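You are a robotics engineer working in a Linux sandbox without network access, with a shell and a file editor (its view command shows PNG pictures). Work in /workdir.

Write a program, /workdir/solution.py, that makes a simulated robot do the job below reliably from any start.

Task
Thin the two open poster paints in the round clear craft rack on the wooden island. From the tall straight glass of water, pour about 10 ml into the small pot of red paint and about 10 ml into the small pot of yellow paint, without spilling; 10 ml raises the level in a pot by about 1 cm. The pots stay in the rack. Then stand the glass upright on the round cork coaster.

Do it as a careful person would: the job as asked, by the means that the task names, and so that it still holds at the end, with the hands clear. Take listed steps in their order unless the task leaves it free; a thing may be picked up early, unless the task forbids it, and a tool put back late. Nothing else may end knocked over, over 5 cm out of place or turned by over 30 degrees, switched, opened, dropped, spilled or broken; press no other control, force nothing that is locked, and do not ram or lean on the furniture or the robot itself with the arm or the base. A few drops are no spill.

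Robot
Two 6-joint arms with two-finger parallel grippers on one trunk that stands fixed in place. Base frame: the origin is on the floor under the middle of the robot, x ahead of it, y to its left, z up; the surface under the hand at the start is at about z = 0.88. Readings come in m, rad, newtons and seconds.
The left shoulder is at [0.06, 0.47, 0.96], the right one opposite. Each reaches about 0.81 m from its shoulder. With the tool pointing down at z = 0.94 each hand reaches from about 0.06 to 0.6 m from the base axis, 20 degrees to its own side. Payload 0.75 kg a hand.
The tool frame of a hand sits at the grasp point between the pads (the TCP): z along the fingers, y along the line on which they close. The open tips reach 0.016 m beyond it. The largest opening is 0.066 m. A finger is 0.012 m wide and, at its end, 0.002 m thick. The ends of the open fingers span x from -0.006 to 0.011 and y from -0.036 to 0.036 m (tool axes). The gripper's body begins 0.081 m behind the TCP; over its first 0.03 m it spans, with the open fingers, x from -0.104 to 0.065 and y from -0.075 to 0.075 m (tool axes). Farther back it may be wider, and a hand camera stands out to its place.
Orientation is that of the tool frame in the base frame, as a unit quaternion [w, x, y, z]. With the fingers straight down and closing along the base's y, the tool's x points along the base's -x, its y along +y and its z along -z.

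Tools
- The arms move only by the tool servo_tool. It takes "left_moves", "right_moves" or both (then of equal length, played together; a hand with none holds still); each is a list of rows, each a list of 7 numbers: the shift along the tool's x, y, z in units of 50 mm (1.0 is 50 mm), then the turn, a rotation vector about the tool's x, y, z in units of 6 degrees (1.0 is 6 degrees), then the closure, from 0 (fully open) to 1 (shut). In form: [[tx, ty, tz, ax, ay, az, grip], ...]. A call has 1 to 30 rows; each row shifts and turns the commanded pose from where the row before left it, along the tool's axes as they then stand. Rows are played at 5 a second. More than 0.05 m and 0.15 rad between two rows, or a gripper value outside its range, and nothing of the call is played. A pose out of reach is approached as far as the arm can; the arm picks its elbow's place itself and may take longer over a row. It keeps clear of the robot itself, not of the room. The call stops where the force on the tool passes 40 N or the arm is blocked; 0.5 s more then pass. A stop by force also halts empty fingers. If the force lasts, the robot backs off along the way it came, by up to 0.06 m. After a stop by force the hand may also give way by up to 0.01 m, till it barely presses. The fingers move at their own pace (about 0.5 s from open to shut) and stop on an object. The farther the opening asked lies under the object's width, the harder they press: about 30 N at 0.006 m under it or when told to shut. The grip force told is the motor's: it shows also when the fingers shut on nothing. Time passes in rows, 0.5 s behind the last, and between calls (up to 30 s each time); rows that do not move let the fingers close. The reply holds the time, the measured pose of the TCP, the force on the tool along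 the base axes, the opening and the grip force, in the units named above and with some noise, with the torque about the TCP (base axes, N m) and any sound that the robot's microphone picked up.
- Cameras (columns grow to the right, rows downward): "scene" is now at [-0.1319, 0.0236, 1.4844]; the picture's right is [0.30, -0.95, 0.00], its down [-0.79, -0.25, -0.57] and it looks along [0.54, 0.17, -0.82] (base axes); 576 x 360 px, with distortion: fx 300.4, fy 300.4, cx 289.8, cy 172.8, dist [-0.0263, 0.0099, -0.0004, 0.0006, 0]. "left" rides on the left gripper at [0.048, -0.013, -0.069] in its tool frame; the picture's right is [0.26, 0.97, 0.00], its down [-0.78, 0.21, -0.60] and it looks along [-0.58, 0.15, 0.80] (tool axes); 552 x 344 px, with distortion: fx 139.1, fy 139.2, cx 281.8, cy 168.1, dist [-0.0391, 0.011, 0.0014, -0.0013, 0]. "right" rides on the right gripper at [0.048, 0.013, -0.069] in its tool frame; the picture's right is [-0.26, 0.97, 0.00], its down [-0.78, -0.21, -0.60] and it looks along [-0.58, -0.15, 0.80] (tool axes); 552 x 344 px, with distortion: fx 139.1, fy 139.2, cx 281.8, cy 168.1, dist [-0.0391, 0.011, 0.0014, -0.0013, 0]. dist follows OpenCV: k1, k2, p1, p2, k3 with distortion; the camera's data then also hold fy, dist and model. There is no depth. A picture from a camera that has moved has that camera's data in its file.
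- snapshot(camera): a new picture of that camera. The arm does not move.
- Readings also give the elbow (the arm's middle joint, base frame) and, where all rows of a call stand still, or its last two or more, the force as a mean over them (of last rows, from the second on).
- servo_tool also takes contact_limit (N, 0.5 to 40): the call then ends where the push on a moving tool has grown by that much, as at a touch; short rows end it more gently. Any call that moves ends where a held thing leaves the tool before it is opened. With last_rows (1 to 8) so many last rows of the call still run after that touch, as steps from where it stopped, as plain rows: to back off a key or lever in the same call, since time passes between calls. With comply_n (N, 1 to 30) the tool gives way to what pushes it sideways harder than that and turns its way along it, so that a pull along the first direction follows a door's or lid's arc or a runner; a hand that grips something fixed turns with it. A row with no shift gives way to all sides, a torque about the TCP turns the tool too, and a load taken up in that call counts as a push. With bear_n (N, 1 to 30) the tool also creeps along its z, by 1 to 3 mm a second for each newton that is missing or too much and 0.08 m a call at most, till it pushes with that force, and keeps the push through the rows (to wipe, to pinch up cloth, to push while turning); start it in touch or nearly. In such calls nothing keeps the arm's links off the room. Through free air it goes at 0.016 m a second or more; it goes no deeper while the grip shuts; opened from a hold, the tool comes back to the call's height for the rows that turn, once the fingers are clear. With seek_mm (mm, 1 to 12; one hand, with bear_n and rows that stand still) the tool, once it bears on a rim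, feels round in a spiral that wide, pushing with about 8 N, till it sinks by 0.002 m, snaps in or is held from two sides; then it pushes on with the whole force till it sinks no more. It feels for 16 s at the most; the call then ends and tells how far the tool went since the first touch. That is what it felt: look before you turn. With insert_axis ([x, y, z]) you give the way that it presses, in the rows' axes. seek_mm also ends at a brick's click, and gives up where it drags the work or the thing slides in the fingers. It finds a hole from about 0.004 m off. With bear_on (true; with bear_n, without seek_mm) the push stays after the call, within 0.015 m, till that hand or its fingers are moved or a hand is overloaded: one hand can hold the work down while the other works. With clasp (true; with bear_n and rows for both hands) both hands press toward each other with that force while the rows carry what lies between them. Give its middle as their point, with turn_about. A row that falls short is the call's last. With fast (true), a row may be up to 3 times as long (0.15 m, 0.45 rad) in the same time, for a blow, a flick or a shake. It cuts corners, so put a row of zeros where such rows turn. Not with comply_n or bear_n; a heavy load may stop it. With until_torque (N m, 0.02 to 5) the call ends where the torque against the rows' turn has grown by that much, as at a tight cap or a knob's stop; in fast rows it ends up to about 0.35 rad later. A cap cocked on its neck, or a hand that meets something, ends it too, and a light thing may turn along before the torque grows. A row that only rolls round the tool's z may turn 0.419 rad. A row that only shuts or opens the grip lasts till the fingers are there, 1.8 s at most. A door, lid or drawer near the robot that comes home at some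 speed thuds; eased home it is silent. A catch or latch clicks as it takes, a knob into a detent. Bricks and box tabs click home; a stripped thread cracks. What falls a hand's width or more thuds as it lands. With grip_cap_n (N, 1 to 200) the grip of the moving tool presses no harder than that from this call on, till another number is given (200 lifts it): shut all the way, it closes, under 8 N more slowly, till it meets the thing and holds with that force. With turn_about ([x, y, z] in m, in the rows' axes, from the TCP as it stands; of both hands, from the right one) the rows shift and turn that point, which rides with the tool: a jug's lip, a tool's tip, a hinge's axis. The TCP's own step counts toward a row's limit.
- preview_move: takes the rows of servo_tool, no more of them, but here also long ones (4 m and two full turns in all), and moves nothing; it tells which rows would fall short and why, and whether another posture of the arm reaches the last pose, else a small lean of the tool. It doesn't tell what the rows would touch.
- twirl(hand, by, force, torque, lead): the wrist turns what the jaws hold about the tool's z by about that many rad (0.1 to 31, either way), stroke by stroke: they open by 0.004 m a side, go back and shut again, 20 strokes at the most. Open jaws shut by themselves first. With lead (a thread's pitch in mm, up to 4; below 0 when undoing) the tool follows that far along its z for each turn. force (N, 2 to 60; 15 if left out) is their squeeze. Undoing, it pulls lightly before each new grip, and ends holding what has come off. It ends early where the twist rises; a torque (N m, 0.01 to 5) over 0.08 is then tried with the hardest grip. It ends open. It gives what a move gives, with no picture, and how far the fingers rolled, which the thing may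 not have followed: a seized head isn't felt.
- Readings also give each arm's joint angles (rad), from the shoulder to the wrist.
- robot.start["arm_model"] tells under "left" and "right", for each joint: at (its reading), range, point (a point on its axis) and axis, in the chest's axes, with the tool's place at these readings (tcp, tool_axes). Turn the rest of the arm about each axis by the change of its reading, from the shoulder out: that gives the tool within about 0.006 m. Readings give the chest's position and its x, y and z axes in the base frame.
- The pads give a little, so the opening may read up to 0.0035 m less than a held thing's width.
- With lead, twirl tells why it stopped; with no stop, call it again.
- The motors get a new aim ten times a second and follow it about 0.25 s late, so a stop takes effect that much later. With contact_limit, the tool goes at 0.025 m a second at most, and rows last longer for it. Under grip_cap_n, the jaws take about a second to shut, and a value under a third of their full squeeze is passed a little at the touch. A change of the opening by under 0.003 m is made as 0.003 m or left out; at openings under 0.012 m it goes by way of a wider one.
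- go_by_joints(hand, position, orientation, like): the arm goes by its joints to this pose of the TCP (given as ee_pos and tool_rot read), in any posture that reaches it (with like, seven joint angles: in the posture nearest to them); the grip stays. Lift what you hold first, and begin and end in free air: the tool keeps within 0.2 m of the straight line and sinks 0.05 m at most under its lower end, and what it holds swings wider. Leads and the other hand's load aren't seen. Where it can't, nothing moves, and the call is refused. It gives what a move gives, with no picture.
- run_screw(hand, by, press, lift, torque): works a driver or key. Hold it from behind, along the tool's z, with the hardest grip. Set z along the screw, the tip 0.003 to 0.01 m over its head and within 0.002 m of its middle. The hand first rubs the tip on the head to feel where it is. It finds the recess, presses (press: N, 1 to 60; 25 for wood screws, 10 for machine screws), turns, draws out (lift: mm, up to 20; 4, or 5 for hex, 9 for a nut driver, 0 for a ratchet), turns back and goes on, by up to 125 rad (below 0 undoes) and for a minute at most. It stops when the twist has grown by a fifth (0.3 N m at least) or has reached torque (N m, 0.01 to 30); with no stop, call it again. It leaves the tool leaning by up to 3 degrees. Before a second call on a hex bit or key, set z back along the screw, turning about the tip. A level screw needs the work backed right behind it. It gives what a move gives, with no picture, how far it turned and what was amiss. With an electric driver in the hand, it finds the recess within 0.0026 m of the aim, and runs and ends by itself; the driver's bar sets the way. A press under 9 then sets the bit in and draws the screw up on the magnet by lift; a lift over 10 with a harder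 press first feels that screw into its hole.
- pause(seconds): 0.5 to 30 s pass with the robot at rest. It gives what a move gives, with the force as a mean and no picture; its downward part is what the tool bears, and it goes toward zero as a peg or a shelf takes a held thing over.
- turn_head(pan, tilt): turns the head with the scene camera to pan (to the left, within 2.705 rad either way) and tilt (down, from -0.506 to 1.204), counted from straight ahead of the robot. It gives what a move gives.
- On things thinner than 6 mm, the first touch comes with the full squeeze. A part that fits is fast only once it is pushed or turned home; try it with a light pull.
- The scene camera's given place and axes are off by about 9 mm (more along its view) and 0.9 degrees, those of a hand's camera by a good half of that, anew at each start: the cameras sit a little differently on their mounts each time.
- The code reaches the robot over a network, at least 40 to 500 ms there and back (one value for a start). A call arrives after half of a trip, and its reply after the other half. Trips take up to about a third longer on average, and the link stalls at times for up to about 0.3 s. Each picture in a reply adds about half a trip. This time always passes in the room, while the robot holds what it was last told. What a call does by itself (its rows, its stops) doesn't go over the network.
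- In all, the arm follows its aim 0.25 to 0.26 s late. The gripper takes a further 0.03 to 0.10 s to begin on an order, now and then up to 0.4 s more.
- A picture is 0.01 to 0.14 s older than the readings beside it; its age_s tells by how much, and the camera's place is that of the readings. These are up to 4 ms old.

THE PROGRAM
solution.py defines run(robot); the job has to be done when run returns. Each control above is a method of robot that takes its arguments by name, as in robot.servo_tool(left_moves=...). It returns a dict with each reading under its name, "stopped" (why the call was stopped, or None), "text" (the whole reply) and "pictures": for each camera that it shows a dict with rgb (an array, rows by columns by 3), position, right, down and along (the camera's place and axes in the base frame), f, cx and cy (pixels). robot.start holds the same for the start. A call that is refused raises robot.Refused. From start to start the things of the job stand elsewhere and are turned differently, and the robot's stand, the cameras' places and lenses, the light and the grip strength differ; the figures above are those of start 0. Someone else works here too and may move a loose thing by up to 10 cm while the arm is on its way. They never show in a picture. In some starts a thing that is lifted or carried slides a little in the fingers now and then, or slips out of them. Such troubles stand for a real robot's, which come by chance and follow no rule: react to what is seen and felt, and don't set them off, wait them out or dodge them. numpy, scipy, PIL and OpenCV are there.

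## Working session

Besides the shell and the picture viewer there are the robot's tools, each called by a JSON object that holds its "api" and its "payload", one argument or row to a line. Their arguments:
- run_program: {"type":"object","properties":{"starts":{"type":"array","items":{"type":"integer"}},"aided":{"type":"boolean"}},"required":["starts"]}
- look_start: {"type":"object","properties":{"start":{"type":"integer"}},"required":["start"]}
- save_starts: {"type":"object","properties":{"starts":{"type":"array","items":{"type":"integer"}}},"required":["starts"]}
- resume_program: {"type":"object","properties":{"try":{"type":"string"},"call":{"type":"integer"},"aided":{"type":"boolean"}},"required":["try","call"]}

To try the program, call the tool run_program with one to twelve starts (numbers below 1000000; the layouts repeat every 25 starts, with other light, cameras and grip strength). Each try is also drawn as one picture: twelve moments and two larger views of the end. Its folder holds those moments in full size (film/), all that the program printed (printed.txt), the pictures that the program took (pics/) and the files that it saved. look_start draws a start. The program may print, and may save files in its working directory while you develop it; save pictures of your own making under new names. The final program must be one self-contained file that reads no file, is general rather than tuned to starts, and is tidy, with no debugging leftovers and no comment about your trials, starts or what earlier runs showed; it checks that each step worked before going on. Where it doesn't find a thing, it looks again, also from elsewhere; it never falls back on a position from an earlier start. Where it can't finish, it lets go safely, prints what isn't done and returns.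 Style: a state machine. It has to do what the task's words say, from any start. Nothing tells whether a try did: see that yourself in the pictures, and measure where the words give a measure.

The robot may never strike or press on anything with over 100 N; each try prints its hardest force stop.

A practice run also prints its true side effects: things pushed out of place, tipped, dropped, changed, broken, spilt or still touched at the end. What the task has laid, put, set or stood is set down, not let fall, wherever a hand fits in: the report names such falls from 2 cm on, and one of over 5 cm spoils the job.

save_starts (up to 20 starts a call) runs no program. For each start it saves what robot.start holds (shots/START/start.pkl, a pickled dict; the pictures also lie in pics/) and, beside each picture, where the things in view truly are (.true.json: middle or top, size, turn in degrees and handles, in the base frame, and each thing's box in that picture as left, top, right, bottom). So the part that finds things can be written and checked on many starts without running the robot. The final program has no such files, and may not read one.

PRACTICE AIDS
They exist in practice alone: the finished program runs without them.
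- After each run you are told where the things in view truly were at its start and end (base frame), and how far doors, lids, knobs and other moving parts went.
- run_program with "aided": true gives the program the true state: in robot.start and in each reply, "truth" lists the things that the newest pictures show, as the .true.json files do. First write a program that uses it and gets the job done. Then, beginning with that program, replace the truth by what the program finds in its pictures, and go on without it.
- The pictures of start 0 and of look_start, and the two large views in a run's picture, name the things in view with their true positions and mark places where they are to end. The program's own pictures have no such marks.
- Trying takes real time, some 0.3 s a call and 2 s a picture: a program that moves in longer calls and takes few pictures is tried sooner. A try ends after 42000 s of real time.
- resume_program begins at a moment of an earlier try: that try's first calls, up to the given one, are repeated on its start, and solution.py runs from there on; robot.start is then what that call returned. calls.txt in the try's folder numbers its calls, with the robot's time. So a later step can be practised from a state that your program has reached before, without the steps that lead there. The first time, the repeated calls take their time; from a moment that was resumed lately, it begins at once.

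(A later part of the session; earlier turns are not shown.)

```bash
cd /workdir; cat dev/src/40_plan.py dev/src/50_arm.py
```

```text
# ---------------------------------------------------------------- planning

GRIP_PITCH, GRIP_UNDER_RIM, GRIP_DEPTH = 12 * DEG, 0.04, 0.003
POUR_TILT, READY_TILT, CARRY_TILT, HOVER_TILT = 77 * DEG, 62 * DEG, 58 * DEG, 55 * DEG
LIP_BACK = 0.005
HOVER_UP, LIFT, STAND_OFF = 0.12, 0.1, 0.07
ROUTE_MARGIN, MOST_TWIST, AXES_ERROR = 0.045, 0.4, 3 * DEG

Hold = namedtuple("Hold", "rim axis")
Hold.__doc__ = "The middle of the glass's rim and the glass's axis, in the tool's frame."
Stance = namedtuple("Stance", "azimuth flip before above score")
Stance.__doc__ = "A way to take or set down the glass, with the postures at the stand-off and over the spot."
Pour = namedtuple("Pour", "azimuth spin height flip hover score")
Pour.__doc__ = "A way to pour: where the glass points, how it is spun on its axis, the lip's height over the pot."

_GRIP_AXES = side_grip_axes(0.0, GRIP_PITCH)
USUAL_HOLD = Hold(_GRIP_AXES.T @ [-GRIP_DEPTH, 0, GRIP_UNDER_RIM], _GRIP_AXES.T @ UP)


def slid(before, now):
    return norm(now.rim - before.rim) > 0.003 or angle_between(now.axis, before.axis) > 4 * DEG


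def fit_to_pour(hold):
    """Whether the glass still sits in the fingers nearly as it is meant to."""
    under_rim = hold.rim @ hold.axis
    return (angle_between(hold.axis, USUAL_HOLD.axis) < 10 * DEG and 0.03 < under_rim < 0.052
            and norm(across(hold.rim, hold.axis) - across(USUAL_HOLD.rim, USUAL_HOLD.axis)) < 0.01)


def hand_points(hand, closed_by=0.0):
    """Points on the fingers, the gripper's body, the camera and its bracket, in the tool's frame."""
    fingers = ((16, -1, 9, 36), (5, -5, 11, 39), (-5, -9, 13, 43), (-20, -14, 17, 50), (-33, -19, 25, 56),
               (-45, -23, 24, 58), (-60, -20, 18, 58))
    points = [(x, s * (y - closed_by), z) for z, x0, x1, y in fingers for x in (x0, x1) for s in (1, -1)]
    points += [(x, y, z) for x in (-17, 15) for y in (-75, 75) for z in (-72, -95)]
    points += [(x, 13 * SIDE[hand] + y, z) for x, z in ((52, -60), (63, -72)) for y in (-10, 10)]
    points += [(x, y, z) for x, z in ((-105, -108), (-99, -90), (-75, -130), (-60, -85)) for y in (-28, 0, 28)]
    return np.array(points) * 1e-3


def glass_points(hold):
    depths = (0.0, 0.012, 0.024, 0.036, 0.048, 0.06, 0.075, 0.1, GLASS_HEIGHT)
    return np.vstack([circle(hold.rim - d * hold.axis, hold.axis, GLASS_RADIUS, 20)[0] for d in depths])


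def post_distance(points, centre, radius, top):
    """Distance from an upright cylinder that stands on the table."""
    out, over = norm(points[..., :2] - centre[:2]) - radius, points[..., 2] - top
    return np.hypot(np.maximum(out, 0), np.maximum(over, 0)) + np.minimum(np.maximum(out, over), 0)


class World:
    """Where the things were last seen. Pots are given by their mouths, the glass by its foot.

    The head's camera and each arm have errors of their own, so `shift` moves everything
    together to where a hand's camera finds one of the things.
    """

    def __init__(self, pots, rack_yaw):
        self.pots, self.glass, self.coaster = pots, None, None
        self.rack_axes = about(2, rack_yaw)
        self.pivot = at_height(pots["yellow"] - self.rack_axes @ RACK_YELLOW, TABLE)
        self.offset = np.zeros(3)

    def shift(self, by):
        self.offset, self.pivot = self.offset + by, self.pivot + by
        self.pots = {colour: pot + by for colour, pot in self.pots.items()}
        self.glass, self.coaster = (None if thing is None else thing + by for thing in (self.glass, self.coaster))

    def distance(self, points, without=()):
        """Distance from the nearest obstacle. What lies beyond the things of the job counts as one."""
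        points = points - self.offset[2] * UP
        x, y, z = np.moveaxis(points, -1, 0)
        far = 0.1 + max(thing[0] for thing in (self.pivot, self.glass, self.coaster) if thing is not None)
        before_divider = RACK_DIVIDER - (points - self.pivot) @ self.rack_axes[:, 0]
        parts = [z - TABLE,
                 np.maximum(z - TRUNK_TOP, x - self.offset[0] - TRUNK_FRONT),
                 np.maximum(z - LOOSE_LID_TOP, self.pivot[1] + RACK_RADIUS + 0.02 - y),
                 np.maximum(z - TALL_THINGS_TOP, far - x),
                 post_distance(points, self.pivot, RACK_RADIUS, RACK_FRONT_TOP),
                 np.maximum(post_distance(points, self.pivot, RACK_RADIUS, RACK_WALL_TOP), before_divider),
                 np.maximum(post_distance(points, self.pivot, RACK_RADIUS + 0.004, RACK_CONTENTS_TOP),
                            before_divider + 0.01)]
        parts += [post_distance(points, self.pivot + self.rack_axes @ lid, POT_RADIUS, LID_TOP) for lid in RACK_LIDS]
        parts += [post_distance(points, pot, POT_BORE, POT_TOP) for colour, pot in self.pots.items()
                  if colour not in without]
        if self.glass is not None and "glass" not in without:
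            parts.append(post_distance(points, self.glass, GLASS_RADIUS, TABLE + GLASS_HEIGHT))
        return np.min(parts, 0)

    def clearance(self, hand, q, hold=None, without=()):
        """Least distance of the arm, and of the glass if it is held, from the obstacles."""
        place, axes, wrist, elbow = forward(hand, q)
        points = hand_points(hand) if hold is None else np.vstack([hand_points(hand, 3), glass_points(hold)])
        tool = self.distance(place[..., None, :] + points @ np.swapaxes(axes, -1, -2), without) - AXES_ERROR * norm(points)
        spine = [wrist + f * (place - wrist) for f in (0.35, 0.18)]
        spine += [wrist + f * (elbow - wrist) for f in (0.0, 0.15, 0.3, 0.5, 0.75)]
        return np.minimum(tool.min(-1), self.distance(np.stack(spine, -2), without).min(-1) - 0.04)


def glass_frame(hold):
    """Axes of the held glass in the tool's frame: z along the glass, x the way the fingers point."""
    ahead = unit(across(UP, hold.axis))
    return np.column_stack([ahead, np.cross(hold.axis, ahead), hold.axis])


def standing_pose(hold, foot, azimuth):
    """Tool pose that has the held glass upright with its foot at a given place."""
    axes = about(2, azimuth) @ glass_frame(hold).T
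    return foot + GLASS_HEIGHT * UP - axes @ hold.rim, axes


def stand_off(place, azimuth, distance):
    """A place on the slightly falling line along which the fingers come to the glass."""
    return place + distance * (0.45 * UP - heading(azimuth))


def pouring_pose(hold, mouth, azimuth, spin, height, up=UP):
    """Tool pose that has the glass at the tilt for pouring, its lip over the near half of a pot's mouth."""
    swing = turn_onto(UP, up) @ about(2, azimuth)
    tipped = swing @ about(1, POUR_TILT)
    rim = mouth + np.multiply.outer(height, up) - LIP_BACK * swing[..., 0] - GLASS_RADIUS * tipped[..., 0]
    axes = tipped @ about(2, spin) @ glass_frame(hold).T
    return rim - axes @ hold.rim, axes


def tilt_of(hold, axes, up=UP):
    return angle_between(axes @ hold.axis, up)


def twist_of(hold, axes):
    """The share of the glass's weight that tries to swing it about the line between the pads."""
    return np.abs((np.cross(axes @ hold.axis, UP) * axes[..., 1]).sum(-1))


def roll_for(hold, axes, tilt, up=UP):
    """The least roll about the tool's z that gives the glass a tilt."""
    a, u = hold.axis, up @ axes
    rolled = np.arctan2(u[..., 0] * a[1] - u[..., 1] * a[0], u[..., 0] * a[0] + u[..., 1] * a[1])
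    cosine = (np.cos(tilt) - a[2] * u[..., 2]) / (norm(a[:2]) * norm(u[..., :2]))
    return np.sign(rolled) * np.arccos(np.clip(cosine, -1, 1)) - rolled


def tilted(hold, axes, tilt, up=UP):
    return axes @ about(2, roll_for(hold, axes, tilt, up))


def raised(hand, hold, place, axes, height):
    """A place on the way up from a pouring pose: straight up, then also back, which keeps the pot in the picture."""
    if height <= 0.02:
        return place + height * UP
    back = 0.5 * unit(across(axes[..., 2], UP)) + 0.3 * unit(across(axes @ hold.axis, UP))
    return drawn_in(hand, place + height * UP - (height - 0.02) * back, axes)


def past_finger(hand, place, axes, point):
    """How far a point lies on the open side of the lower finger's edge, as the hand's camera sees it."""
    eye, local = camera_place(hand), np.einsum("...i,...ij->...j", point - place, axes)
    local[..., 1], side = np.abs(local[..., 1]), np.sign(local[..., 1:2])
    eye = eye * np.concatenate([np.ones_like(side), side, np.ones_like(side)], -1)
    return ((local - eye) * unit(np.cross([0.024, 0.055, -0.045] - eye, [0.009, 0.033, 0.016] - eye))).sum(-1)


def plan_pours(world, hand, hold, colour):
    """The ways in which a hand can pour into a pot, the best first. The camera, which sits off centre, is on the low side."""
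    spins, heights = SIDE[hand] * np.arange(70, 91, 5) * DEG, np.arange(0.013, 0.034, 0.004)
    azimuth, spin, height, flip = grid(np.arange(-120, 121, 4) * DEG, spins, heights, (1, -1)).T
    mouth = world.pots[colour]
    place, axes = pouring_pose(hold, mouth, azimuth, spin, height)
    poses = ((0, READY_TILT), (0, POUR_TILT), (0, POUR_TILT + 4 * DEG), (0.04, READY_TILT), (HOVER_UP, HOVER_TILT))
    q, spare = inverse(hand, np.stack([raised(hand, hold, place, axes, rise) for rise, _ in poses]),
                       np.stack([tilted(hold, axes, tilt) for _, tilt in poses]), flip)
    shown = past_finger(hand, place, tilted(hold, axes, READY_TILT), mouth)
    usable = np.flatnonzero(handy(q, spare).all(0) & (np.abs(q - q[0]) < 1).all((0, 2)) & (shown > 0.008))
    q, spare, place, axes, shown = q[:, usable], spare[0, usable], place[usable], axes[usable], shown[usable]
    room = world.clearance(hand, q, hold, without=(colour, "glass"))
    room = np.minimum(room[:4].min(0), room[4] - 0.02)
    score = (np.minimum(room, 0.009) - 0.25 * (height[usable] - 0.013) - 0.008 * twist_of(hold, axes)
             - 0.3 * np.maximum(0.018 - shown, 0) - 0.1 * np.maximum(0.06 - spare, 0)
             - 0.1 * np.maximum(outreach(q[0])[1] - 0.63, 0) - 0.005 * np.maximum(0.6 - np.abs(q[0, :, 4]), 0))
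    ways = [Pour(azimuth[i], spin[i], height[i], flip[i], hover, s)
            for i, hover, s, r in zip(usable, q[4], score, room) if r > 0]
    return sorted(ways, key=lambda way: -way.score)


def plan_stances(world, hand, hold, foot):
    """The ways in which a hand can take the glass from a spot or set it down there, the best first."""
    azimuth, flip = grid(np.arange(-120, 121, 5) * DEG, (1, -1)).T
    place, axes = standing_pose(hold, foot, azimuth)
    places = np.stack([place, stand_off(place, azimuth, STAND_OFF), place + LIFT * UP])
    q, spare = inverse(hand, places, np.stack([axes] * 3), flip)
    usable = np.flatnonzero(handy(q, spare).all(0) & (np.abs(q - q[0]) < 1).all((0, 2)))
    room = world.clearance(hand, q[:, usable], without=("glass",)).min(0) + 0.005
    score = (np.minimum(room, 0.024) + 0.3 * np.clip(room - 0.024, 0, 0.02) - 0.02 * np.maximum(0.6 - np.abs(q[0, usable, 4]), 0)
             - 0.1 * np.maximum(0.06 - spare[0, usable], 0))
    ways = [Stance(azimuth[i], flip[i], q[1, i], q[2, i], s) for i, s, r in zip(usable, score, room) if r > 0.006]
    return sorted(ways, key=lambda way: -way.score)


def effort(a, b):
    """How long the way between two postures is. Bending the wrist over to its other side counts extra."""
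    return norm((a - b) * [1.5, 1.5, 1.0, 0.6, 0.8, 0.5]) + 1.0 * (a[..., 4] * b[..., 4] < 0)


def same_winding(a, b):
    """Whether the wrist gets from one posture to the other without turning the glass over."""
    return abs(a[3] + a[5] - b[3] - b[5]) < np.pi


def plan_route(world, hand, hold, start, goal):
    """Postures that lead from start to goal on straight lines in joint space, or None."""
    ends = np.stack([start, goal])
    end_places, end_room = forward(hand, ends)[0], world.clearance(hand, ends, hold)
    if hold is not None:
        end_axes = forward(hand, ends)[1]
        most_tilt = max(CARRY_TILT, tilt_of(hold, end_axes).max() + DEG)
        most_twist = max(MOST_TWIST, twist_of(hold, end_axes).max() + 0.03)

    def free(a, b):
        a, b = np.broadcast_arrays(np.atleast_2d(a), np.atleast_2d(b))
        q = a[:, None] + np.linspace(0, 1, 22)[1:-1, None] * (b - a)[:, None]
        places, axes = forward(hand, q)[:2]
        ok = np.ones(len(q), bool)
        if hold is not None:
            ok = ((tilt_of(hold, axes) < most_tilt) & (twist_of(hold, axes) < most_twist)).all(1)
        near_ends = (end_room - 0.008 + 0.2 * norm(places[ok][:, :, None] - end_places)).min(-1)
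        ok[ok] = (world.clearance(hand, q[ok], hold) > np.minimum(near_ends, ROUTE_MARGIN)).all(1)
        return ok

    if free(start, goal)[0]:
        return [goal]
    rng = np.random.default_rng(0)
    for spread in (0.12, 0.25, 0.5):
        vias = start + rng.uniform(-0.1, 1.1, (1000, 1)) * (goal - start) + spread * rng.normal(size=(1000, 6))
        vias -= [0, 0.15, 0.1, 0, 0, 0]
        vias = vias[((vias > JOINT_LOW + 0.15) & (vias < JOINT_HIGH - 0.15)).all(1)
                    & (vias[:, 2] > 0.95) & (vias[:, 2] < 2.5) & (np.abs(vias[:, 4]) > 0.25)]
        if hold is not None:
            axes = forward(hand, vias)[1]
            vias = vias[(tilt_of(hold, axes) < most_tilt) & (twist_of(hold, axes) < most_twist)]
        vias = vias[world.clearance(hand, vias, hold) > ROUTE_MARGIN]
        vias = vias[np.argsort(effort(start, vias) + effort(vias, goal))[:100]]
        out, home = free(start, vias), free(vias, goal)
        if (out & home).any():
            return [vias[out & home][0], goal]
        for via in vias[out][:6]:
            onward = vias[home][free(via, vias[home])]
            if len(onward):
                return [via, onward[0], goal]
    return None


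# ---------------------------------------------------------------- moving an arm

TOUCH_FORCE = 6.5  # Newtons upward: more than the joints' friction alone makes of the reading.


class Arm:
    """One arm with its camera.

    The joints are soft and stick: each stays anywhere in a band round its aim and is dragged
    along by the band's edge. Aims are set off by these bands, and the readings correct them.
    """

    def __init__(self, robot, hand):
        self.robot, self.hand = robot, hand
        self.grip, self.drift = 0.0, np.zeros(6)
        self.read(robot.start)
        self.aim = self.q
        seen = View(robot.start["pictures"][hand])
        self.mount = View(seen.picture, (seen.place - self.place) @ self.axes, seen.axes @ self.axes)
        self.fingers, self.calibrated = None, False

    def read(self, reply):
        self.time = reply["t"]
        self.q = np.delete(np.array(reply[self.hand + "_joint angles"], float), 2)
        self.place, self.axes = forward(self.hand, self.q)[:2]
        self.gap = reply[self.hand + "_finger_gap"]
        self.borne = reply[self.hand + "_ft_force"][2] > TOUCH_FORCE

    def band(self, q):
        """Middle and half width of each joint's band. The shoulder's grow with its load."""
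        elbow, tool = outreach(q)
        middle, half = np.zeros(q.shape) + self.drift, np.zeros(q.shape) + [0.0035, 0.007, 0.0065, 0.004, 0.004, 0.005]
        middle[..., 1] += 0.04 * elbow + (0.022 + 0.018 * self.grip) * tool - 0.009
        half[..., 1] += 0.017 * elbow + (0.014 + 0.005 * self.grip) * tool
        return middle, half

    def solve(self, place, axes):
        """The posture for a tool pose that is nearest to the present one."""
        postures = [inverse(self.hand, place, axes, flip)[0] for flip in (1, -1)]
        postures = [self.q + (q - self.q + np.pi) % (2 * np.pi) - np.pi for q in postures]
        return min(postures, key=lambda q: np.abs(q - self.q).sum())

    def play(self, aims):
        """Sends up to 30 aims as rows of the servo tool."""
        before = self.q
        places, axes = forward(self.hand, np.vstack([self.aim, aims]))[:2]
        shifts = np.einsum("nji,nj->ni", axes[:-1], np.diff(places, axis=0))
        turns = turn_vector(np.swapaxes(axes[:-1], 1, 2) @ axes[1:])
        rows = np.column_stack([shifts / 0.05, turns / (6 * DEG), np.full(len(aims), self.grip)])
        reply = self.robot.servo_tool(**{self.hand + "_moves": rows.tolist()})
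        self.read(reply)
        self.aim = self.q if reply["stopped"] else self.solve(places[-1], axes[-1])
        note("play", self.hand, len(aims), self.q, (self.q - self.aim) * 1e3, self.gap, reply["stopped"])
        middle, half = self.band(self.q)
        if reply["stopped"]:
            self.drift = np.zeros(6)
            raise Trouble(f"the {self.hand} arm was stopped: {reply['stopped']}")
        place, axes = forward(self.hand, self.aim + middle)[:2]
        if norm(self.place - place) > 0.06 or norm(turn_vector(self.axes.T @ axes)) > 0.2:
            raise Trouble(f"the {self.hand} arm fell behind its aim")
        if not self.borne:
            off, moved = self.q - self.aim - middle, np.sign(self.q - before) * (np.abs(self.q - before) > 0.0025)
            self.drift = np.clip(self.drift + np.where(moved, off + moved * half, off - np.clip(off, -half, half)), -0.06, 0.06)

    def follow(self, posture_at, pace):
        """Moves along a path given as a function of 0..1, starting and ending gently. Pace 1 is a brisk move.

        Joints that are to move first take up their play.
        """
        q = posture_at(np.linspace(0, 1, 21))
        if ((q[-1] < JOINT_LOW + 0.03) | (q[-1] > JOINT_HIGH - 0.03)).any():
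            raise Trouble(f"the {self.hand} arm would run into a joint's stop")
        places, axes = forward(self.hand, q)[:2]
        need = max(norm(np.diff(places, axis=0)).max() / 0.03, np.abs(np.diff(q, axis=0)).max() / 0.13,
                   norm(turn_vector(np.swapaxes(axes[:-1], 1, 2) @ axes[1:])).max() / 0.11) * 20 * 1.5 / pace
        pieces = int(need // 27) + 1
        s = np.linspace(0, 1, max(3, int(np.ceil(need / pieces))) + 1)[1:]
        for piece in range(pieces):
            path = posture_at((piece + s * s * (3 - 2 * s)) / pieces)
            (middle, half), way = self.band(path), path[-1] - self.q
            aims = np.where(np.abs(way) > 0.002, path - middle + np.sign(way) * half,
                            path - self.q + self.aim - middle + self.band(self.q)[0])
            first = min(int(norm(np.diff(forward(self.hand, np.stack([self.aim, aims[0]]))[0], axis=0))[0] / 0.03), 3)
            self.play(np.vstack([np.linspace(self.aim, aims[0], first + 2)[1:-1], aims]))

    def travel(self, route, pace=1.0):
        """Goes through postures on straight lines in joint space."""
        for goal in route:
            start = self.q
            self.follow(lambda s: start + np.outer(s, goal - start), pace)
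            if np.abs(self.q - goal).max() > 0.4:
                raise Trouble(f"the {self.hand} wrist took another posture than planned")

    def glide(self, place, axes, pace=0.3):
        """Moves the tool to a pose on a straight line."""
        start, start_axes, rotation = self.place, self.axes, turn_vector(self.axes.T @ axes)
        self.follow(lambda shares: np.array([self.solve(start + s * (place - start), start_axes @ turn(s * rotation))
                                             for s in shares]), pace)

    def settle(self, place, axes, tries=3, pace=0.3):
        """Glides to a pose and corrects what the joints leave over."""
        for _ in range(tries):
            if norm(self.place - place) < 0.0015 and norm(turn_vector(self.axes.T @ axes)) < 0.015:
                break
            self.glide(place, axes, pace)

    def roll(self, angle, wait=0.0):
        """Turns the last joint alone, as quickly as the rows allow, after a wait in seconds."""
        count = int(abs(angle) / 0.14) + 1
        shares = np.r_[np.zeros(round(wait / 0.2)), np.arange(1, count + 1) / count]
        self.play(self.aim + np.outer(shares, [0, 0, 0, 0, 0, SIDE[self.hand] * angle]))

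    def roll_lag(self):
        """How far the last joint's aim is ahead of that joint."""
        return SIDE[self.hand] * (self.aim[5] - self.q[5])

    def set_grip(self, closure):
        self.grip = closure
        self.play(np.tile(self.aim, (4, 1)))

    def in_tool(self, view):
        return View(view.picture, self.mount.place, self.mount.axes)

    def look(self):
        """A new picture of the hand's camera. The first one, with open fingers, corrects the camera's mount."""
        picture = self.robot.snapshot(camera=self.hand)["pictures"][self.hand]
        if not self.calibrated:
            self.mount, self.calibrated = fit_mount(View(picture, self.mount.place, self.mount.axes)), True
            self.fingers = finger_mask(self.mount)
            note("mount", self.hand, self.mount.place * 1e3)
        return View(picture, self.place + self.axes @ self.mount.place, self.mount.axes @ self.axes.T, self.fingers)
```

```bash
cd /workdir; cat dev/src/30_vision.py; cat dev/hook.py dev/build.py dev/sub.py dev/lib.py dev/mkres.py dev/wshow.py dev/wframes.py dev/b2.py
```

```text
# ---------------------------------------------------------------- cameras

def sample(image, uv):
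    """Values of a picture at fractional pixel places."""
    if image.ndim == 3:
        return np.stack([sample(image[..., c], uv) for c in range(image.shape[2])], -1)
    return map_coordinates(image, [uv[..., 1], uv[..., 0]], order=1, mode="nearest")


def smooth(image, sigma):
    return cv2.GaussianBlur(image.astype(np.float32), (0, 0), sigma)


def peaks(profiles, offsets):
    """Place and height of the highest point of each profile, finer than the samples."""
    i = np.clip(profiles.argmax(1), 1, len(offsets) - 2)
    a, b, c = (profiles[np.arange(len(profiles)), i + k] for k in (-1, 0, 1))
    fraction = np.clip(0.5 * (a - c) / np.minimum(a - 2 * b + c, -1e-9), -1, 1)
    return offsets[i] + (offsets[1] - offsets[0]) * fraction, b


class View:
    """A picture with its camera. The rows of `axes` are the picture's right, down and along."""

    def __init__(self, picture, place=None, axes=None, hidden=None):
        self.picture, self.rgb, self.hidden = picture, picture["rgb"], hidden
        self.place = np.array(picture["position"], float) if place is None else place
        self.axes = np.array([picture[k] for k in ("right", "down", "along")], float) if axes is None else axes

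    def moved(self, shift, rotation):
        return View(self.picture, self.place + shift, self.axes @ turn(rotation).T)

    def behind(self, mask):
        return View(self.picture, self.place, self.axes, np.maximum(self.hidden, mask))

    def project(self, points):
        p = self.picture
        d = (points - self.place) @ self.axes.T
        x, y = (np.clip(d[..., i] / np.maximum(d[..., 2], 1e-3), -2.5, 2.5) for i in (0, 1))
        k1, k2, p1, p2 = p["dist"][:4]
        r2 = x * x + y * y
        k = 1 + k1 * r2 + k2 * r2 * r2
        return np.stack([p["cx"] + p["f"] * (x * k + 2 * p1 * x * y + p2 * (r2 + 2 * x * x)),
                         p["cy"] + p["fy"] * (y * k + p1 * (r2 + 2 * y * y) + 2 * p2 * x * y)], -1)

    def shows(self, points, border=2):
        uv = self.project(points)
        inside = ((uv > border) & (uv < np.array(self.rgb.shape[1::-1]) - 1 - border)).all(-1)
        return inside if self.hidden is None else inside & (sample(self.hidden, uv) < 0.5)

    def read(self, image, points):
        return sample(image, self.project(points))

    def normals(self, points, tangents):
        """Pixel places of points on a curve, and the curve's normals in the picture."""
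        uv = self.project(points)
        t = unit(self.project(points + 1e-4 * tangents) - uv)
        return uv, np.stack([t[..., 1], -t[..., 0]], -1)


def best_spot(score, centre, reach, step):
    """The spot on a level plane round `centre` that scores highest, searched coarsely and then finely."""
    for half, spacing in ((reach, step), (step, step / 4)):
        dx, dy = (np.arange(-r, r + spacing / 2, spacing) for r in np.broadcast_to(half, 2))
        spots = centre + grid(dx, dy, [0.0])
        scores = np.concatenate([score(part) for part in np.array_split(spots, len(spots) // 2000 + 1)])
        centre = spots[scores.argmax()]
    return centre, scores.max()


def ring(radius, count=24):
    return circle(np.zeros(3), UP, radius, count)[0]


# ---------------------------------------------------------------- finding things on the table

WORK_MIDDLE, WORK_REACH = np.array([0.48, -0.05, TABLE]), (0.32, 0.48)


def paintness(rgb, colour):
    """How much each pixel has the colour of a paint, from 0 to 1."""
    r, g, b = np.moveaxis(rgb.astype(np.float32), -1, 0)
    excess = r - g - np.maximum(g - b, 0) if colour == "red" else g - b - 1.5 * np.abs(0.86 * r - g)
    return np.clip(excess / (r + 15), 0, 1)


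def paleness(view, centre=WORK_MIDDLE, reach=0.3):
    """How much paler than the table's wood each pixel is: about 0 for wood, 0.5 for cork, 1 for grey."""
    r, g, b = np.moveaxis(smooth(view.rgb, 0.7) + 6, -1, 0)
    blueness = np.log(b / r)
    spots = centre + grid(*[np.linspace(-reach, reach, 40)] * 2, [0.0])
    values = view.read(blueness, spots[view.shows(spots)])
    wood = np.median(values[values < np.percentile(values, 10) + 0.35])
    return (blueness - wood) / max(-wood, 0.5)


def find_pot(view, colour, centre, reach):
    paint = smooth(paintness(view.rgb, colour), 0.6)
    inside, outside = np.vstack([ring(0.016, 12), ring(0.008, 4)]), ring(0.027)
    outside = outside[outside @ unit(across(centre - view.place, UP)) > -0.01]
    spot, score = best_spot(lambda s: view.read(paint, s[:, None] + inside).mean(1)
                            - view.read(paint, s[:, None] + outside).mean(1),
                            at_height(centre, POT_TOP - 0.004), reach, 0.006)
    return at_height(spot, POT_TOP), score


def find_rack_yaw(view, yellow):
    """The rack's turn, from the white lids of the closed pots beside the yellow one, and how clearly they show."""
    rgb = smooth(view.rgb, 0.6)
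    white = rgb.min(2) / np.percentile(rgb.min(2), 99)
    trials = grid(np.arange(-40, 40.1, 1) * DEG, *[np.arange(-0.003, 0.0031, 0.0015)] * 2)
    lids = (RACK_LIDS - RACK_YELLOW) @ np.swapaxes(about(2, trials[:, 0]), 1, 2) + at_height(yellow, LID_TOP)
    lids[..., :2] += trials[:, None, 1:]
    contrast = view.read(white, lids[:, :, None] + ring(0.0165)) - view.read(white, lids[:, :, None] + ring(0.0225))
    scores = contrast.mean((1, 2))
    return trials[scores.argmax(), 0], scores.max()


def find_rack(view):
    """The mouths of the two open pots and the rack's turn, or None."""
    red, red_score = find_pot(view, "red", WORK_MIDDLE, WORK_REACH)
    yellow, yellow_score = find_pot(view, "yellow", red, 0.18)
    if min(red_score, yellow_score) < 0.2 or not 0.1 < norm(red - yellow) < 0.18:
        return None
    yaw, lid_score = find_rack_yaw(view, yellow)
    note("rack", red_score, yellow_score, lid_score, yaw)
    return ({"red": red, "yellow": yellow}, yaw) if lid_score > 0.1 else None


def find_glass(view, pivot):
    """The foot of the standing glass, known by the grey water low down and the dark line of its rim, and a score."""
    pale = np.clip(paleness(view) / 0.5, 0, 1)
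    light = np.log(smooth(view.rgb.mean(2), 0.6) + 20)
    rim, tangents = circle(GLASS_HEIGHT * UP, UP, RIM_RADIUS, 20)
    arc = heading(np.linspace(-1.2, 1.2, 5))

    def zone(feet, radius, low, high):
        """Paleness on the near arc, the two sides and the far arc of a piece of upright cylinder."""
        away = unit(across(feet - view.place, UP))
        frames = np.stack([away, np.cross(UP, away), np.broadcast_to(UP, away.shape)], 1)
        side = np.outer(np.linspace(0.008, 0.04, 5), UP)
        outline = np.vstack([low * UP - radius * arc, side + [0, radius, 0], side - [0, radius, 0],
                             high * UP + radius * arc])
        return view.read(pale, feet[:, None] + outline @ frames).reshape(len(feet), 4, -1).mean(2)

    def rim_line(feet):
        uv, n = view.normals(feet[:, None] + rim, tangents)
        flanks = np.minimum(sample(light, uv + 2 * n), sample(light, uv - 2 * n))
        return np.tanh((flanks - sample(light, uv)) / 0.06).mean(1)

    def score(feet):
        inside, outside = zone(feet, 0.022, 0.008, 0.038), zone(feet, 0.038, 0.0, 0.06)
        scores = 0.5 * (inside.mean(1) + inside.min(1)) - outside.mean(1)
        scores *= view.shows(feet + 0.03 * UP) & (norm((feet - pivot)[:, :2]) > RACK_RADIUS + 0.02)
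        likely = scores > 0.25
        lines = [rim_line(feet[likely] + shift) for shift in grid(*[(-0.002, 0.002)] * 2, (-0.006, 0, 0.006))]
        scores[likely] += 0.3 * np.max(lines, 0)
        return scores

    return best_spot(score, WORK_MIDDLE, WORK_REACH, 0.005)


def water_shows(view, rim, axis):
    """Whether there is grey water where a glass with this rim would have it."""
    points = circle(rim - (GLASS_HEIGHT - 0.03) * axis, axis, 0.015, 12)[0]
    return np.median(view.read(paleness(view, at_height(rim, TABLE)), points)) > 0.25


def find_coaster(view, pivot):
    """The middle of the coaster's top, a disc of cork with wood round it, and the share of its edge that shows."""
    pale = smooth(paleness(view), 0.7)
    cork = np.clip(pale / 0.25, 0, 1) * np.clip((0.85 - pale) / 0.2, 0, 1)
    wood = np.clip(1 - pale / 0.25, 0, 1)

    def score(spots):
        middle, edge, beyond = (spots[:, None] + ring(r, 32) for r in (0.03, 0.046, 0.055))
        fits = view.read(cork, edge) * view.read(wood, beyond) * (1 - view.read(wood, middle))
        share = ((fits - view.read(wood, edge)) * (view.shows(beyond) & view.shows(edge))).mean(1)
        return share * (norm((spots - pivot)[:, :2]) > RACK_RADIUS + 0.02)

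    return best_spot(score, at_height(WORK_MIDDLE, COASTER_TOP), WORK_REACH, 0.006)


def bare_spots(view):
    """Places where the table is bare wood all round a standing glass."""
    wood = paleness(view) < 0.2
    spots = grid(np.arange(0.2, 0.66, 0.02), np.arange(-0.36, 0.3, 0.02), [TABLE])
    around = np.vstack([ring(0.02, 6), ring(0.04, 12), ring(0.06), [[-0.085, 0, 0]]])
    points = spots[:, None] + around
    return spots[((view.read(wood.astype(np.float32), points) > 0.5) & view.shows(points)).all(1)]




# ---- dev hook
import pickle, time, traceback
np.set_printoptions(precision=3, suppress=True, linewidth=220)
_LOG = []; _T0 = time.time(); _now = [0]
def note(*a):
    a = [round(float(x), 3) if isinstance(x, (float, np.floating)) else x for x in a]
    _LOG.append(("note", a))
    with open("say.txt", "a") as f: print("%6.1f %4.0f #%d" % (_now[0], time.time() - _T0, len(_LOG)), *a, file=f)
class _Proxy:
    def __init__(s, r): s._r = r; s.start = r.start; s.Refused = r.Refused; _LOG.append(("start", r.start))
    def __getattr__(s, n):
        def call(**k):
            rep = getattr(s._r, n)(**k); _now[0] = rep.get("t", _now[0]); _LOG.append((n, k, rep)); return rep
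        return call
_look = Arm.look
def _look2(self):
    v = _look(self); _LOG.append(("view", self.hand, v.place, v.axes, self.q.copy())); return v
Arm.look = _look2
def run(robot):
    try: Job(_Proxy(robot)).run()
    except Exception:
        note(traceback.format_exc()); print(traceback.format_exc()[-400:])
    pickle.dump([e if e[0] != "note" else ("note", [x if not isinstance(x, tuple) else tuple(x) for x in e[1]]) for e in _LOG], open("log.pkl", "wb"))
import sys,glob,re
mode=sys.argv[1]
s=''.join(open(f).read() for f in sorted(glob.glob('/workdir/dev/src/*.py')))
s=s.replace('POUR_STATE\n',open('/workdir/dev/pour_dry.txt' if mode=='dry' else '/workdir/dev/pour_wet.txt').read())
if mode=='final': s=re.sub(r'^ *note\(.*\n','',s,flags=re.M)
else: s+=open('/workdir/dev/hook.py').read()
for f in sys.argv[2:]: s+=open(f).read()
open('/workdir/solution.py','w').write(s); compile(s,'solution.py','exec'); print(s.count('\n'),'lines')
def sub(f,a,b,n=1):
    f='/workdir/dev/src/'+f if not f.startswith('/') else f
    s=open(f).read(); assert s.count(a)>=1,(f,a); assert n==0 or s.count(a)==n,(f,a,s.count(a)); open(f,'w').write(s.replace(a,b))
def cut(f,start,end,new):
    f='/workdir/dev/src/'+f if not f.startswith('/') else f
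    s=open(f).read(); i=s.index(start); j=s.index(end,i+1) if end else len(s); open(f,'w').write(s[:i]+new+s[j:])
B,K,V,C,P,A,J='10_base.py','20_kin.py','30_vision.py','32_close.py','40_plan.py','50_arm.py','60_job.py'
exec(open('/workdir/dev/ld.py').read())
def load(run):
    return pickle.load(open(f'/workdir/runs/{run}/log.pkl','rb'))
def views(L):
    """yields (index, hand, View, q, truth, notes until next view)"""
    out=[]
    for i,e in enumerate(L):
        if e[0]=='view':
            j=i-1
            while L[j][0]!='snapshot': j-=1
            rep=L[j][2]; notes=[]
            for f in L[i+1:]:
                if f[0]=='note': notes.append(f[1])
                else: break
            out.append((i+1,e[1],View(rep['pictures'][e[1]],e[2],e[3]),e[4],rep.get('truth',[]),notes))
    return out
def holdof(n):
    a=np.array(n[2])*DEG; return Hold(np.array(n[1])*1e-3,unit(a))
def crop(v,sets,box,scale,label):
    x0,y0,x1,y1=box; im=draw(v,sets,scale)[int(y0*scale):int(y1*scale),int(x0*scale):int(x1*scale)].copy(); cv2.putText(im,label,(3,16),0,.6,(0,0,255),2); return im
COL=[(0,0,220),(0,150,0),(220,0,0),(0,150,220),(180,0,180),(150,150,0),(0,0,0),(120,120,120),(0,80,140),(255,120,120),(90,200,90),(200,100,255)]
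def plot(series,title='',W=520,H=380):
    """series: (x,y,colour index,marker)"""
    im=np.full((H,W,3),255,np.uint8); series=[s for s in series if len(s[0])]
    X=np.concatenate([s[0] for s in series]); Y=np.concatenate([s[1] for s in series]); x0,x1,y0,y1=X.min(),X.max()+1e-9,Y.min(),Y.max()+1e-9
    fx=lambda x:int(45+(x-x0)/(x1-x0)*(W-60)); fy=lambda y:int(H-25-(y-y0)/(y1-y0)*(H-50))
    def ticks(a,b):
        st=10**np.floor(np.log10((b-a)/4)); st*=[m for m in (1,2,5,10) if (b-a)/(st*m)<=9][0]; return np.arange(np.ceil(a/st)*st,b,st)
    for t in ticks(x0,x1): cv2.line(im,(fx(t),20),(fx(t),H-20),(225,)*3); cv2.putText(im,'%g'%round(t,4),(fx(t)-12,H-5),0,.4,(0,0,0))
    for t in ticks(y0,y1): cv2.line(im,(40,fy(t)),(W,fy(t)),(225,)*3); cv2.putText(im,'%g'%round(t,4),(2,fy(t)+4),0,.4,(0,0,0))
    for x,y,c,m in series:
        P=[(fx(a),fy(b)) for a,b in zip(x,y)]
        if m=='-': cv2.polylines(im,[np.array(P)],False,COL[c%12],1,cv2.LINE_AA)
        else:
            for p in P: cv2.drawMarker(im,p,COL[c%12],{'^':cv2.MARKER_TRIANGLE_UP,'v':cv2.MARKER_TILTED_CROSS,'+':cv2.MARKER_CROSS}[m],7)
    cv2.putText(im,title,(50,14),0,.5,(0,0,0)); return im
# mkres RUN NOTEINDEX body.py : builds solution.py that resumes the aimed state and runs body(job)
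exec(open('/workdir/dev/lib.py').read())
import base64,subprocess
run,idx,body=sys.argv[1],int(sys.argv[2]),sys.argv[3]
L=load(run)[:idx]; last={}; calls=0
for k,e in enumerate(L):
    if e[0]=='note': last[e[1][0]]=e[1]
    elif e[0]=='view': view=e; pic=[x for x in L[:k] if x[0]=='snapshot'][-1][2]['pictures'][e[1]]
    elif e[0]!='start': calls+=1; rep=e[2] if e[0]!='snapshot' else rep
h=view[1]; p,R=forward(h,view[4])[:2]; pl=last['play']; pot=last['pot']; way=last['way']
S=dict(hand=h,mount=((view[2]-p)@R,view[3]@R),aim=pl[3]-pl[4]*1e-3,hold=tuple(holdof(last['hold'])),colour=pot[1],mouth=np.array(pot[2])*1e-3,up=unit(np.r_[np.array(pot[3])*DEG,1]),way=way[1:5],
       rep={k:v for k,v in rep.items() if k not in('text','truth')},pic={k:(v if k!='rgb' else None) for k,v in pic.items()})
open('/workdir/dev/x_res.py','w').write('''
import base64
def run(robot):
    S = pickle.loads(base64.b64decode(%r)); r = _Proxy(robot); S["pic"]["rgb"] = np.zeros((344, 552, 3), np.uint8)
    r.start = dict(S["rep"], pictures={h: S["pic"] for h in SIDE})
    job = Job(r); arm = job.arm = job.arms[S["hand"]]
    arm.mount = View(S["pic"], *S["mount"]); arm.fingers = finger_mask(arm.mount); arm.calibrated = True; arm.grip = 1.0; arm.aim = S["aim"]
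    job.hold, job.mouth, job.pot_up, job.to_thin = Hold(*S["hold"]), S["mouth"], S["up"], [S["colour"]]
    w = S["way"]; job.way = Pour(w[0] * DEG, w[1] * DEG, w[2], w[3], None, 0)
    note("hold", job.hold.rim * 1e3, job.hold.axis / DEG, 1.0); note("colour", S["colour"])
    try: body(job, arm)
    except Exception:
        note(traceback.format_exc()); print(traceback.format_exc()[-600:])
    pickle.dump([e if e[0] != "note" else ("note", [x if not isinstance(x, tuple) else tuple(x) for x in e[1]]) for e in _LOG], open("log.pkl", "wb"))
def peek(job):
    v = job.past_glass(job.arm.look()); m, ax, seen = fit_pot(v, job.to_thin[0], job.mouth, job.pot_up); job.mouth = m if seen > 0.25 else job.mouth
    d = liquid_depth(v, job.mouth, job.pot_up); note("gauge", job.mouth * 1e3, job.pot_up[:2] / DEG, seen)
    note("cycle", job.arm.time, tilt_of(job.hold, job.arm.axes, job.pot_up) / DEG, d * 1e3 if d else -1.0, job.lip_miss(job.mouth) * 1e3, job.arm.borne)
def tilt_rows(job, tilts):
    """plays one row for each tilt in degrees, counted from the measured tilt with the present lag"""
    arm = job.arm
    arm.play(np.array([arm.aim + [0, 0, 0, 0, 0, SIDE[arm.hand] * roll_for(job.hold, arm.axes, t * DEG, job.pot_up)] for t in tilts]))
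'''%base64.b64encode(pickle.dumps(S)).decode())
subprocess.run(['python','/workdir/dev/build.py','wet','/workdir/dev/x_res.py',body]); print('resume at call',calls)
# wshow RUN from to cols scale half [step]: crops round the pot for the wet frames
exec(open('/workdir/dev/lib.py').read())
run,a,b,cols,scale,half=sys.argv[1],int(sys.argv[2]),int(sys.argv[3]),int(sys.argv[4]),float(sys.argv[5]),int(sys.argv[6]); st=int(sys.argv[7]) if len(sys.argv)>7 else 1
ims=[]; u=None
for i,h,v,q,T,N in views(load(run)):
    G=[n for n in N if n[0] in('gauge','pot')]; Cy=[n for n in N if n[0]=='cycle']; S=[]
    if G:
        g=G[0][1:] if G[0][0]=='gauge' else G[0][2:]; m=np.array(g[0])*1e-3; ax=unit(np.r_[np.array(g[1])*DEG,1]); u=v.project(m+0.002*UP)
        S=[(pot_outline(v.place,m,ax)[0][::2],(0,255,0))]
    if a<=i<=b and u is not None:
        x,y=np.clip(u,half,[552-half,344-half]).astype(int)
        ims.append(crop(v,S,(x-half,y-half,x+half,y+half),scale,'%d'%i+(' %.1f %.1f'%(Cy[0][2],Cy[0][3]) if Cy else '')+(' s%.2f'%g[2] if G else '')))
n=int(2*half*scale); tile([cv2.resize(m,(n,n)) for m in ims[::st]],cols)
exec(open('/workdir/dev/lib.py').read())
def wet(run):
    """frames with a gauge or pot note: (index, view with masks, colour, mouth, axis, cycle note, rim, glass axis)"""
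    out=[]; colour='red'; hd=None; fm={}
    L=load(run)
    for e in L[:4]:
        if e[0]=='note' and e[1][0]=='hold': hd=holdof(e[1])
        if e[0]=='note' and e[1][0]=='colour': colour=e[1][1]
    for i,h,v,q,T,N in views(L):
        for n in N:
            if n[0]=='hold' and n[3]>0.4: hd=holdof(n)
        G=[n for n in N if n[0] in('gauge','pot')]; Cy=[n for n in N if n[0]=='cycle']
        if not G: continue
        if G[0][0]=='pot': colour=G[0][1]
        g=G[0][1:] if G[0][0]=='gauge' else G[0][2:]; m=np.array(g[0])*1e-3; ax=unit(np.r_[np.array(g[1])*DEG,1])
        p,R=forward(h,q)[:2]
        if h not in fm: fm[h]=finger_mask(View(v.picture,(v.place-p)@R,v.axes@R))
        v.hidden=fm[h]; rim,ga=p+R@hd.rim,R@hd.axis
        out.append(dict(i=i,v=v.behind(glass_mask(v,rim,ga)),colour=colour,m=m,ax=ax,cy=Cy[0] if Cy else None,rim=rim,ga=ga,kind=G[0][0],seen=g[2]))
    return out
def topview(v,m,ax,n=200,half=0.024):
    """the picture as it falls on the plane of the mouth, far side up"""
    ahead=unit(across(m-v.place,ax)); s=np.linspace(-half,half,n)
    X=m-s[:,None,None]*ahead-s[None,:,None]*np.cross(ax,ahead); uv=v.project(X).astype(np.float32)
    return cv2.remap(v.rgb,uv[...,0],uv[...,1],cv2.INTER_CUBIC)[...,::-1].copy(), ahead
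if __name__=='__main__':
    run,a,b,cols,n=sys.argv[1],*map(int,sys.argv[2:6]); ims=[]
    for f in wet(run):
        if a<=f['i']<=b:
            im,ahead=topview(f['v'],f['m'],f['ax'],n)
            lip=f['rim']-GLASS_RADIUS*unit(across(f['ax'],f['ga']))-f['m']; P=lambda d:(int(n/2-d@np.cross(f['ax'],ahead)/0.048*n),int(n/2-d@ahead/0.048*n))
            cv2.arrowedLine(im,P(lip),P(lip+0.005*f['ga']),(0,255,0),1)
            c=f['cy']; cv2.putText(im,'%d'%f['i']+(' %.1f %.1f'%(c[2],c[3]) if c else ''),(3,14),0,.5,(255,255,255),1); ims.append(im)
    tile(ims,cols)
def body(job, arm):
    arm.settle(arm.place - 0.004 * unit(across(arm.axes @ job.hold.axis, UP)), arm.axes, 2)
    peek(job); tilt_rows(job, [64, 66, 68]); peek(job)
    base = arm.aim.copy()
    for peak in (75.5, 76.5, 77.2, 77.9, 78.6):
        r = SIDE[arm.hand] * roll_for(job.hold, arm.axes, peak * DEG, job.pot_up) if peak == 75.5 else r * (peak - 68) / (last - 68)
        last = peak
        arm.play(base + np.outer([0.25, 0.5, 0.75, 1, 1, 0.3, 0], [0, 0, 0, 0, 0, r])); note("peak", peak, r / DEG); peek(job)
        arm.play(np.tile(base, (4, 1))); peek(job)
```

```bash
cd /workdir; ls runs | tail -12; cut -c1-170 runs/021_start24/say.txt | grep -v play | head -60; python dev/wshow.py 021_start24 0 999 4 4 48
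```

```text
018_start17
018_start2
018_start24
018_start3
018_start4
018_start7
019_start1
019_start2
019_start24
019_start7
020_start24
021_start24
   0.0    0 #2 hold [ 33.377  -0.208 -18.363] [ 54.766   0.517 -16.831] 1.0
   0.0    0 #3 colour red
  82.6    5 #10 gauge [485.566 264.266 936.713] [-0.784 -2.641] 0.756
  82.6    5 #11 cycle 82.6 62.146 10.288 [-4.364  1.333  0.866] False
  84.1   22 #16 gauge [485.921 264.225 936.926] [-0.784 -2.641] 0.854
  84.1   22 #17 cycle 84.1 67.702 10.383 [-4.303  1.403  2.009] False
  86.4  100 #20 peak 75.5 8.574
  86.4  107 #23 gauge [485.998 264.388 935.876] [-0.784 -2.641] 0.695
  86.4  107 #24 cycle 86.4 68.238 8.503 [-3.82   1.275  3.606] False
  88.1  165 #29 gauge [486.051 264.3   936.415] [-0.784 -2.641] 0.744
  88.1  165 #30 cycle 88.1 67.905 8.746 [-3.744  1.322  3.754] False
  90.5  246 #33 peak 76.5 9.717
  90.5  251 #36 gauge [486.249 264.687 936.08 ] [-0.784 -2.641] 0.683
  90.5  251 #37 cycle 90.5 67.972 7.543 [-3.625  0.982  4.36 ] False
  92.1  308 #42 gauge [486.087 264.61  936.265] [-0.784 -2.641] 0.768
  92.1  308 #43 cycle 92.1 67.864 7.117 [-3.537  1.107  4.979] False
  94.4  382 #46 peak 77.2 10.517
  94.4  387 #49 gauge [486.243 264.915 937.026] [-0.784 -2.641] 0.585
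  94.4  387 #50 cycle 94.4 67.914 5.123 [-3.213  0.783  4.776] False
  96.1  439 #55 gauge [486.351 264.656 936.165] [-0.784 -2.641] 0.549
  96.1  439 #56 cycle 96.1 67.914 5.395 [-3.322  1.042  5.637] False
  98.4  509 #59 peak 77.9 11.317
  98.4  515 #62 gauge [486.009 264.899 936.38 ] [-0.784 -2.641] 0.524
  98.4  515 #63 cycle 98.4 67.579 -1.0 [-2.893  0.781  6.514] False
 100.1  563 #68 gauge [486.191 264.734 935.965] [-0.784 -2.641] 0.463
 100.1  563 #69 cycle 100.1 67.579 -1.0 [-3.075  0.947  6.929] False
 102.5  631 #72 peak 78.6 12.118
 102.5  636 #75 gauge [486.621 264.266 935.041] [-0.784 -2.641] 0.378
 102.5  636 #76 cycle 102.5 67.908 -1.0 [-3.747  1.53   8.371] False
 104.2  687 #81 gauge [486.73  265.216 935.885] [-0.784 -2.641] 0.415
 104.2  687 #82 cycle 104.2 67.803 -1.0 [-3.856  0.579  7.528] False
```

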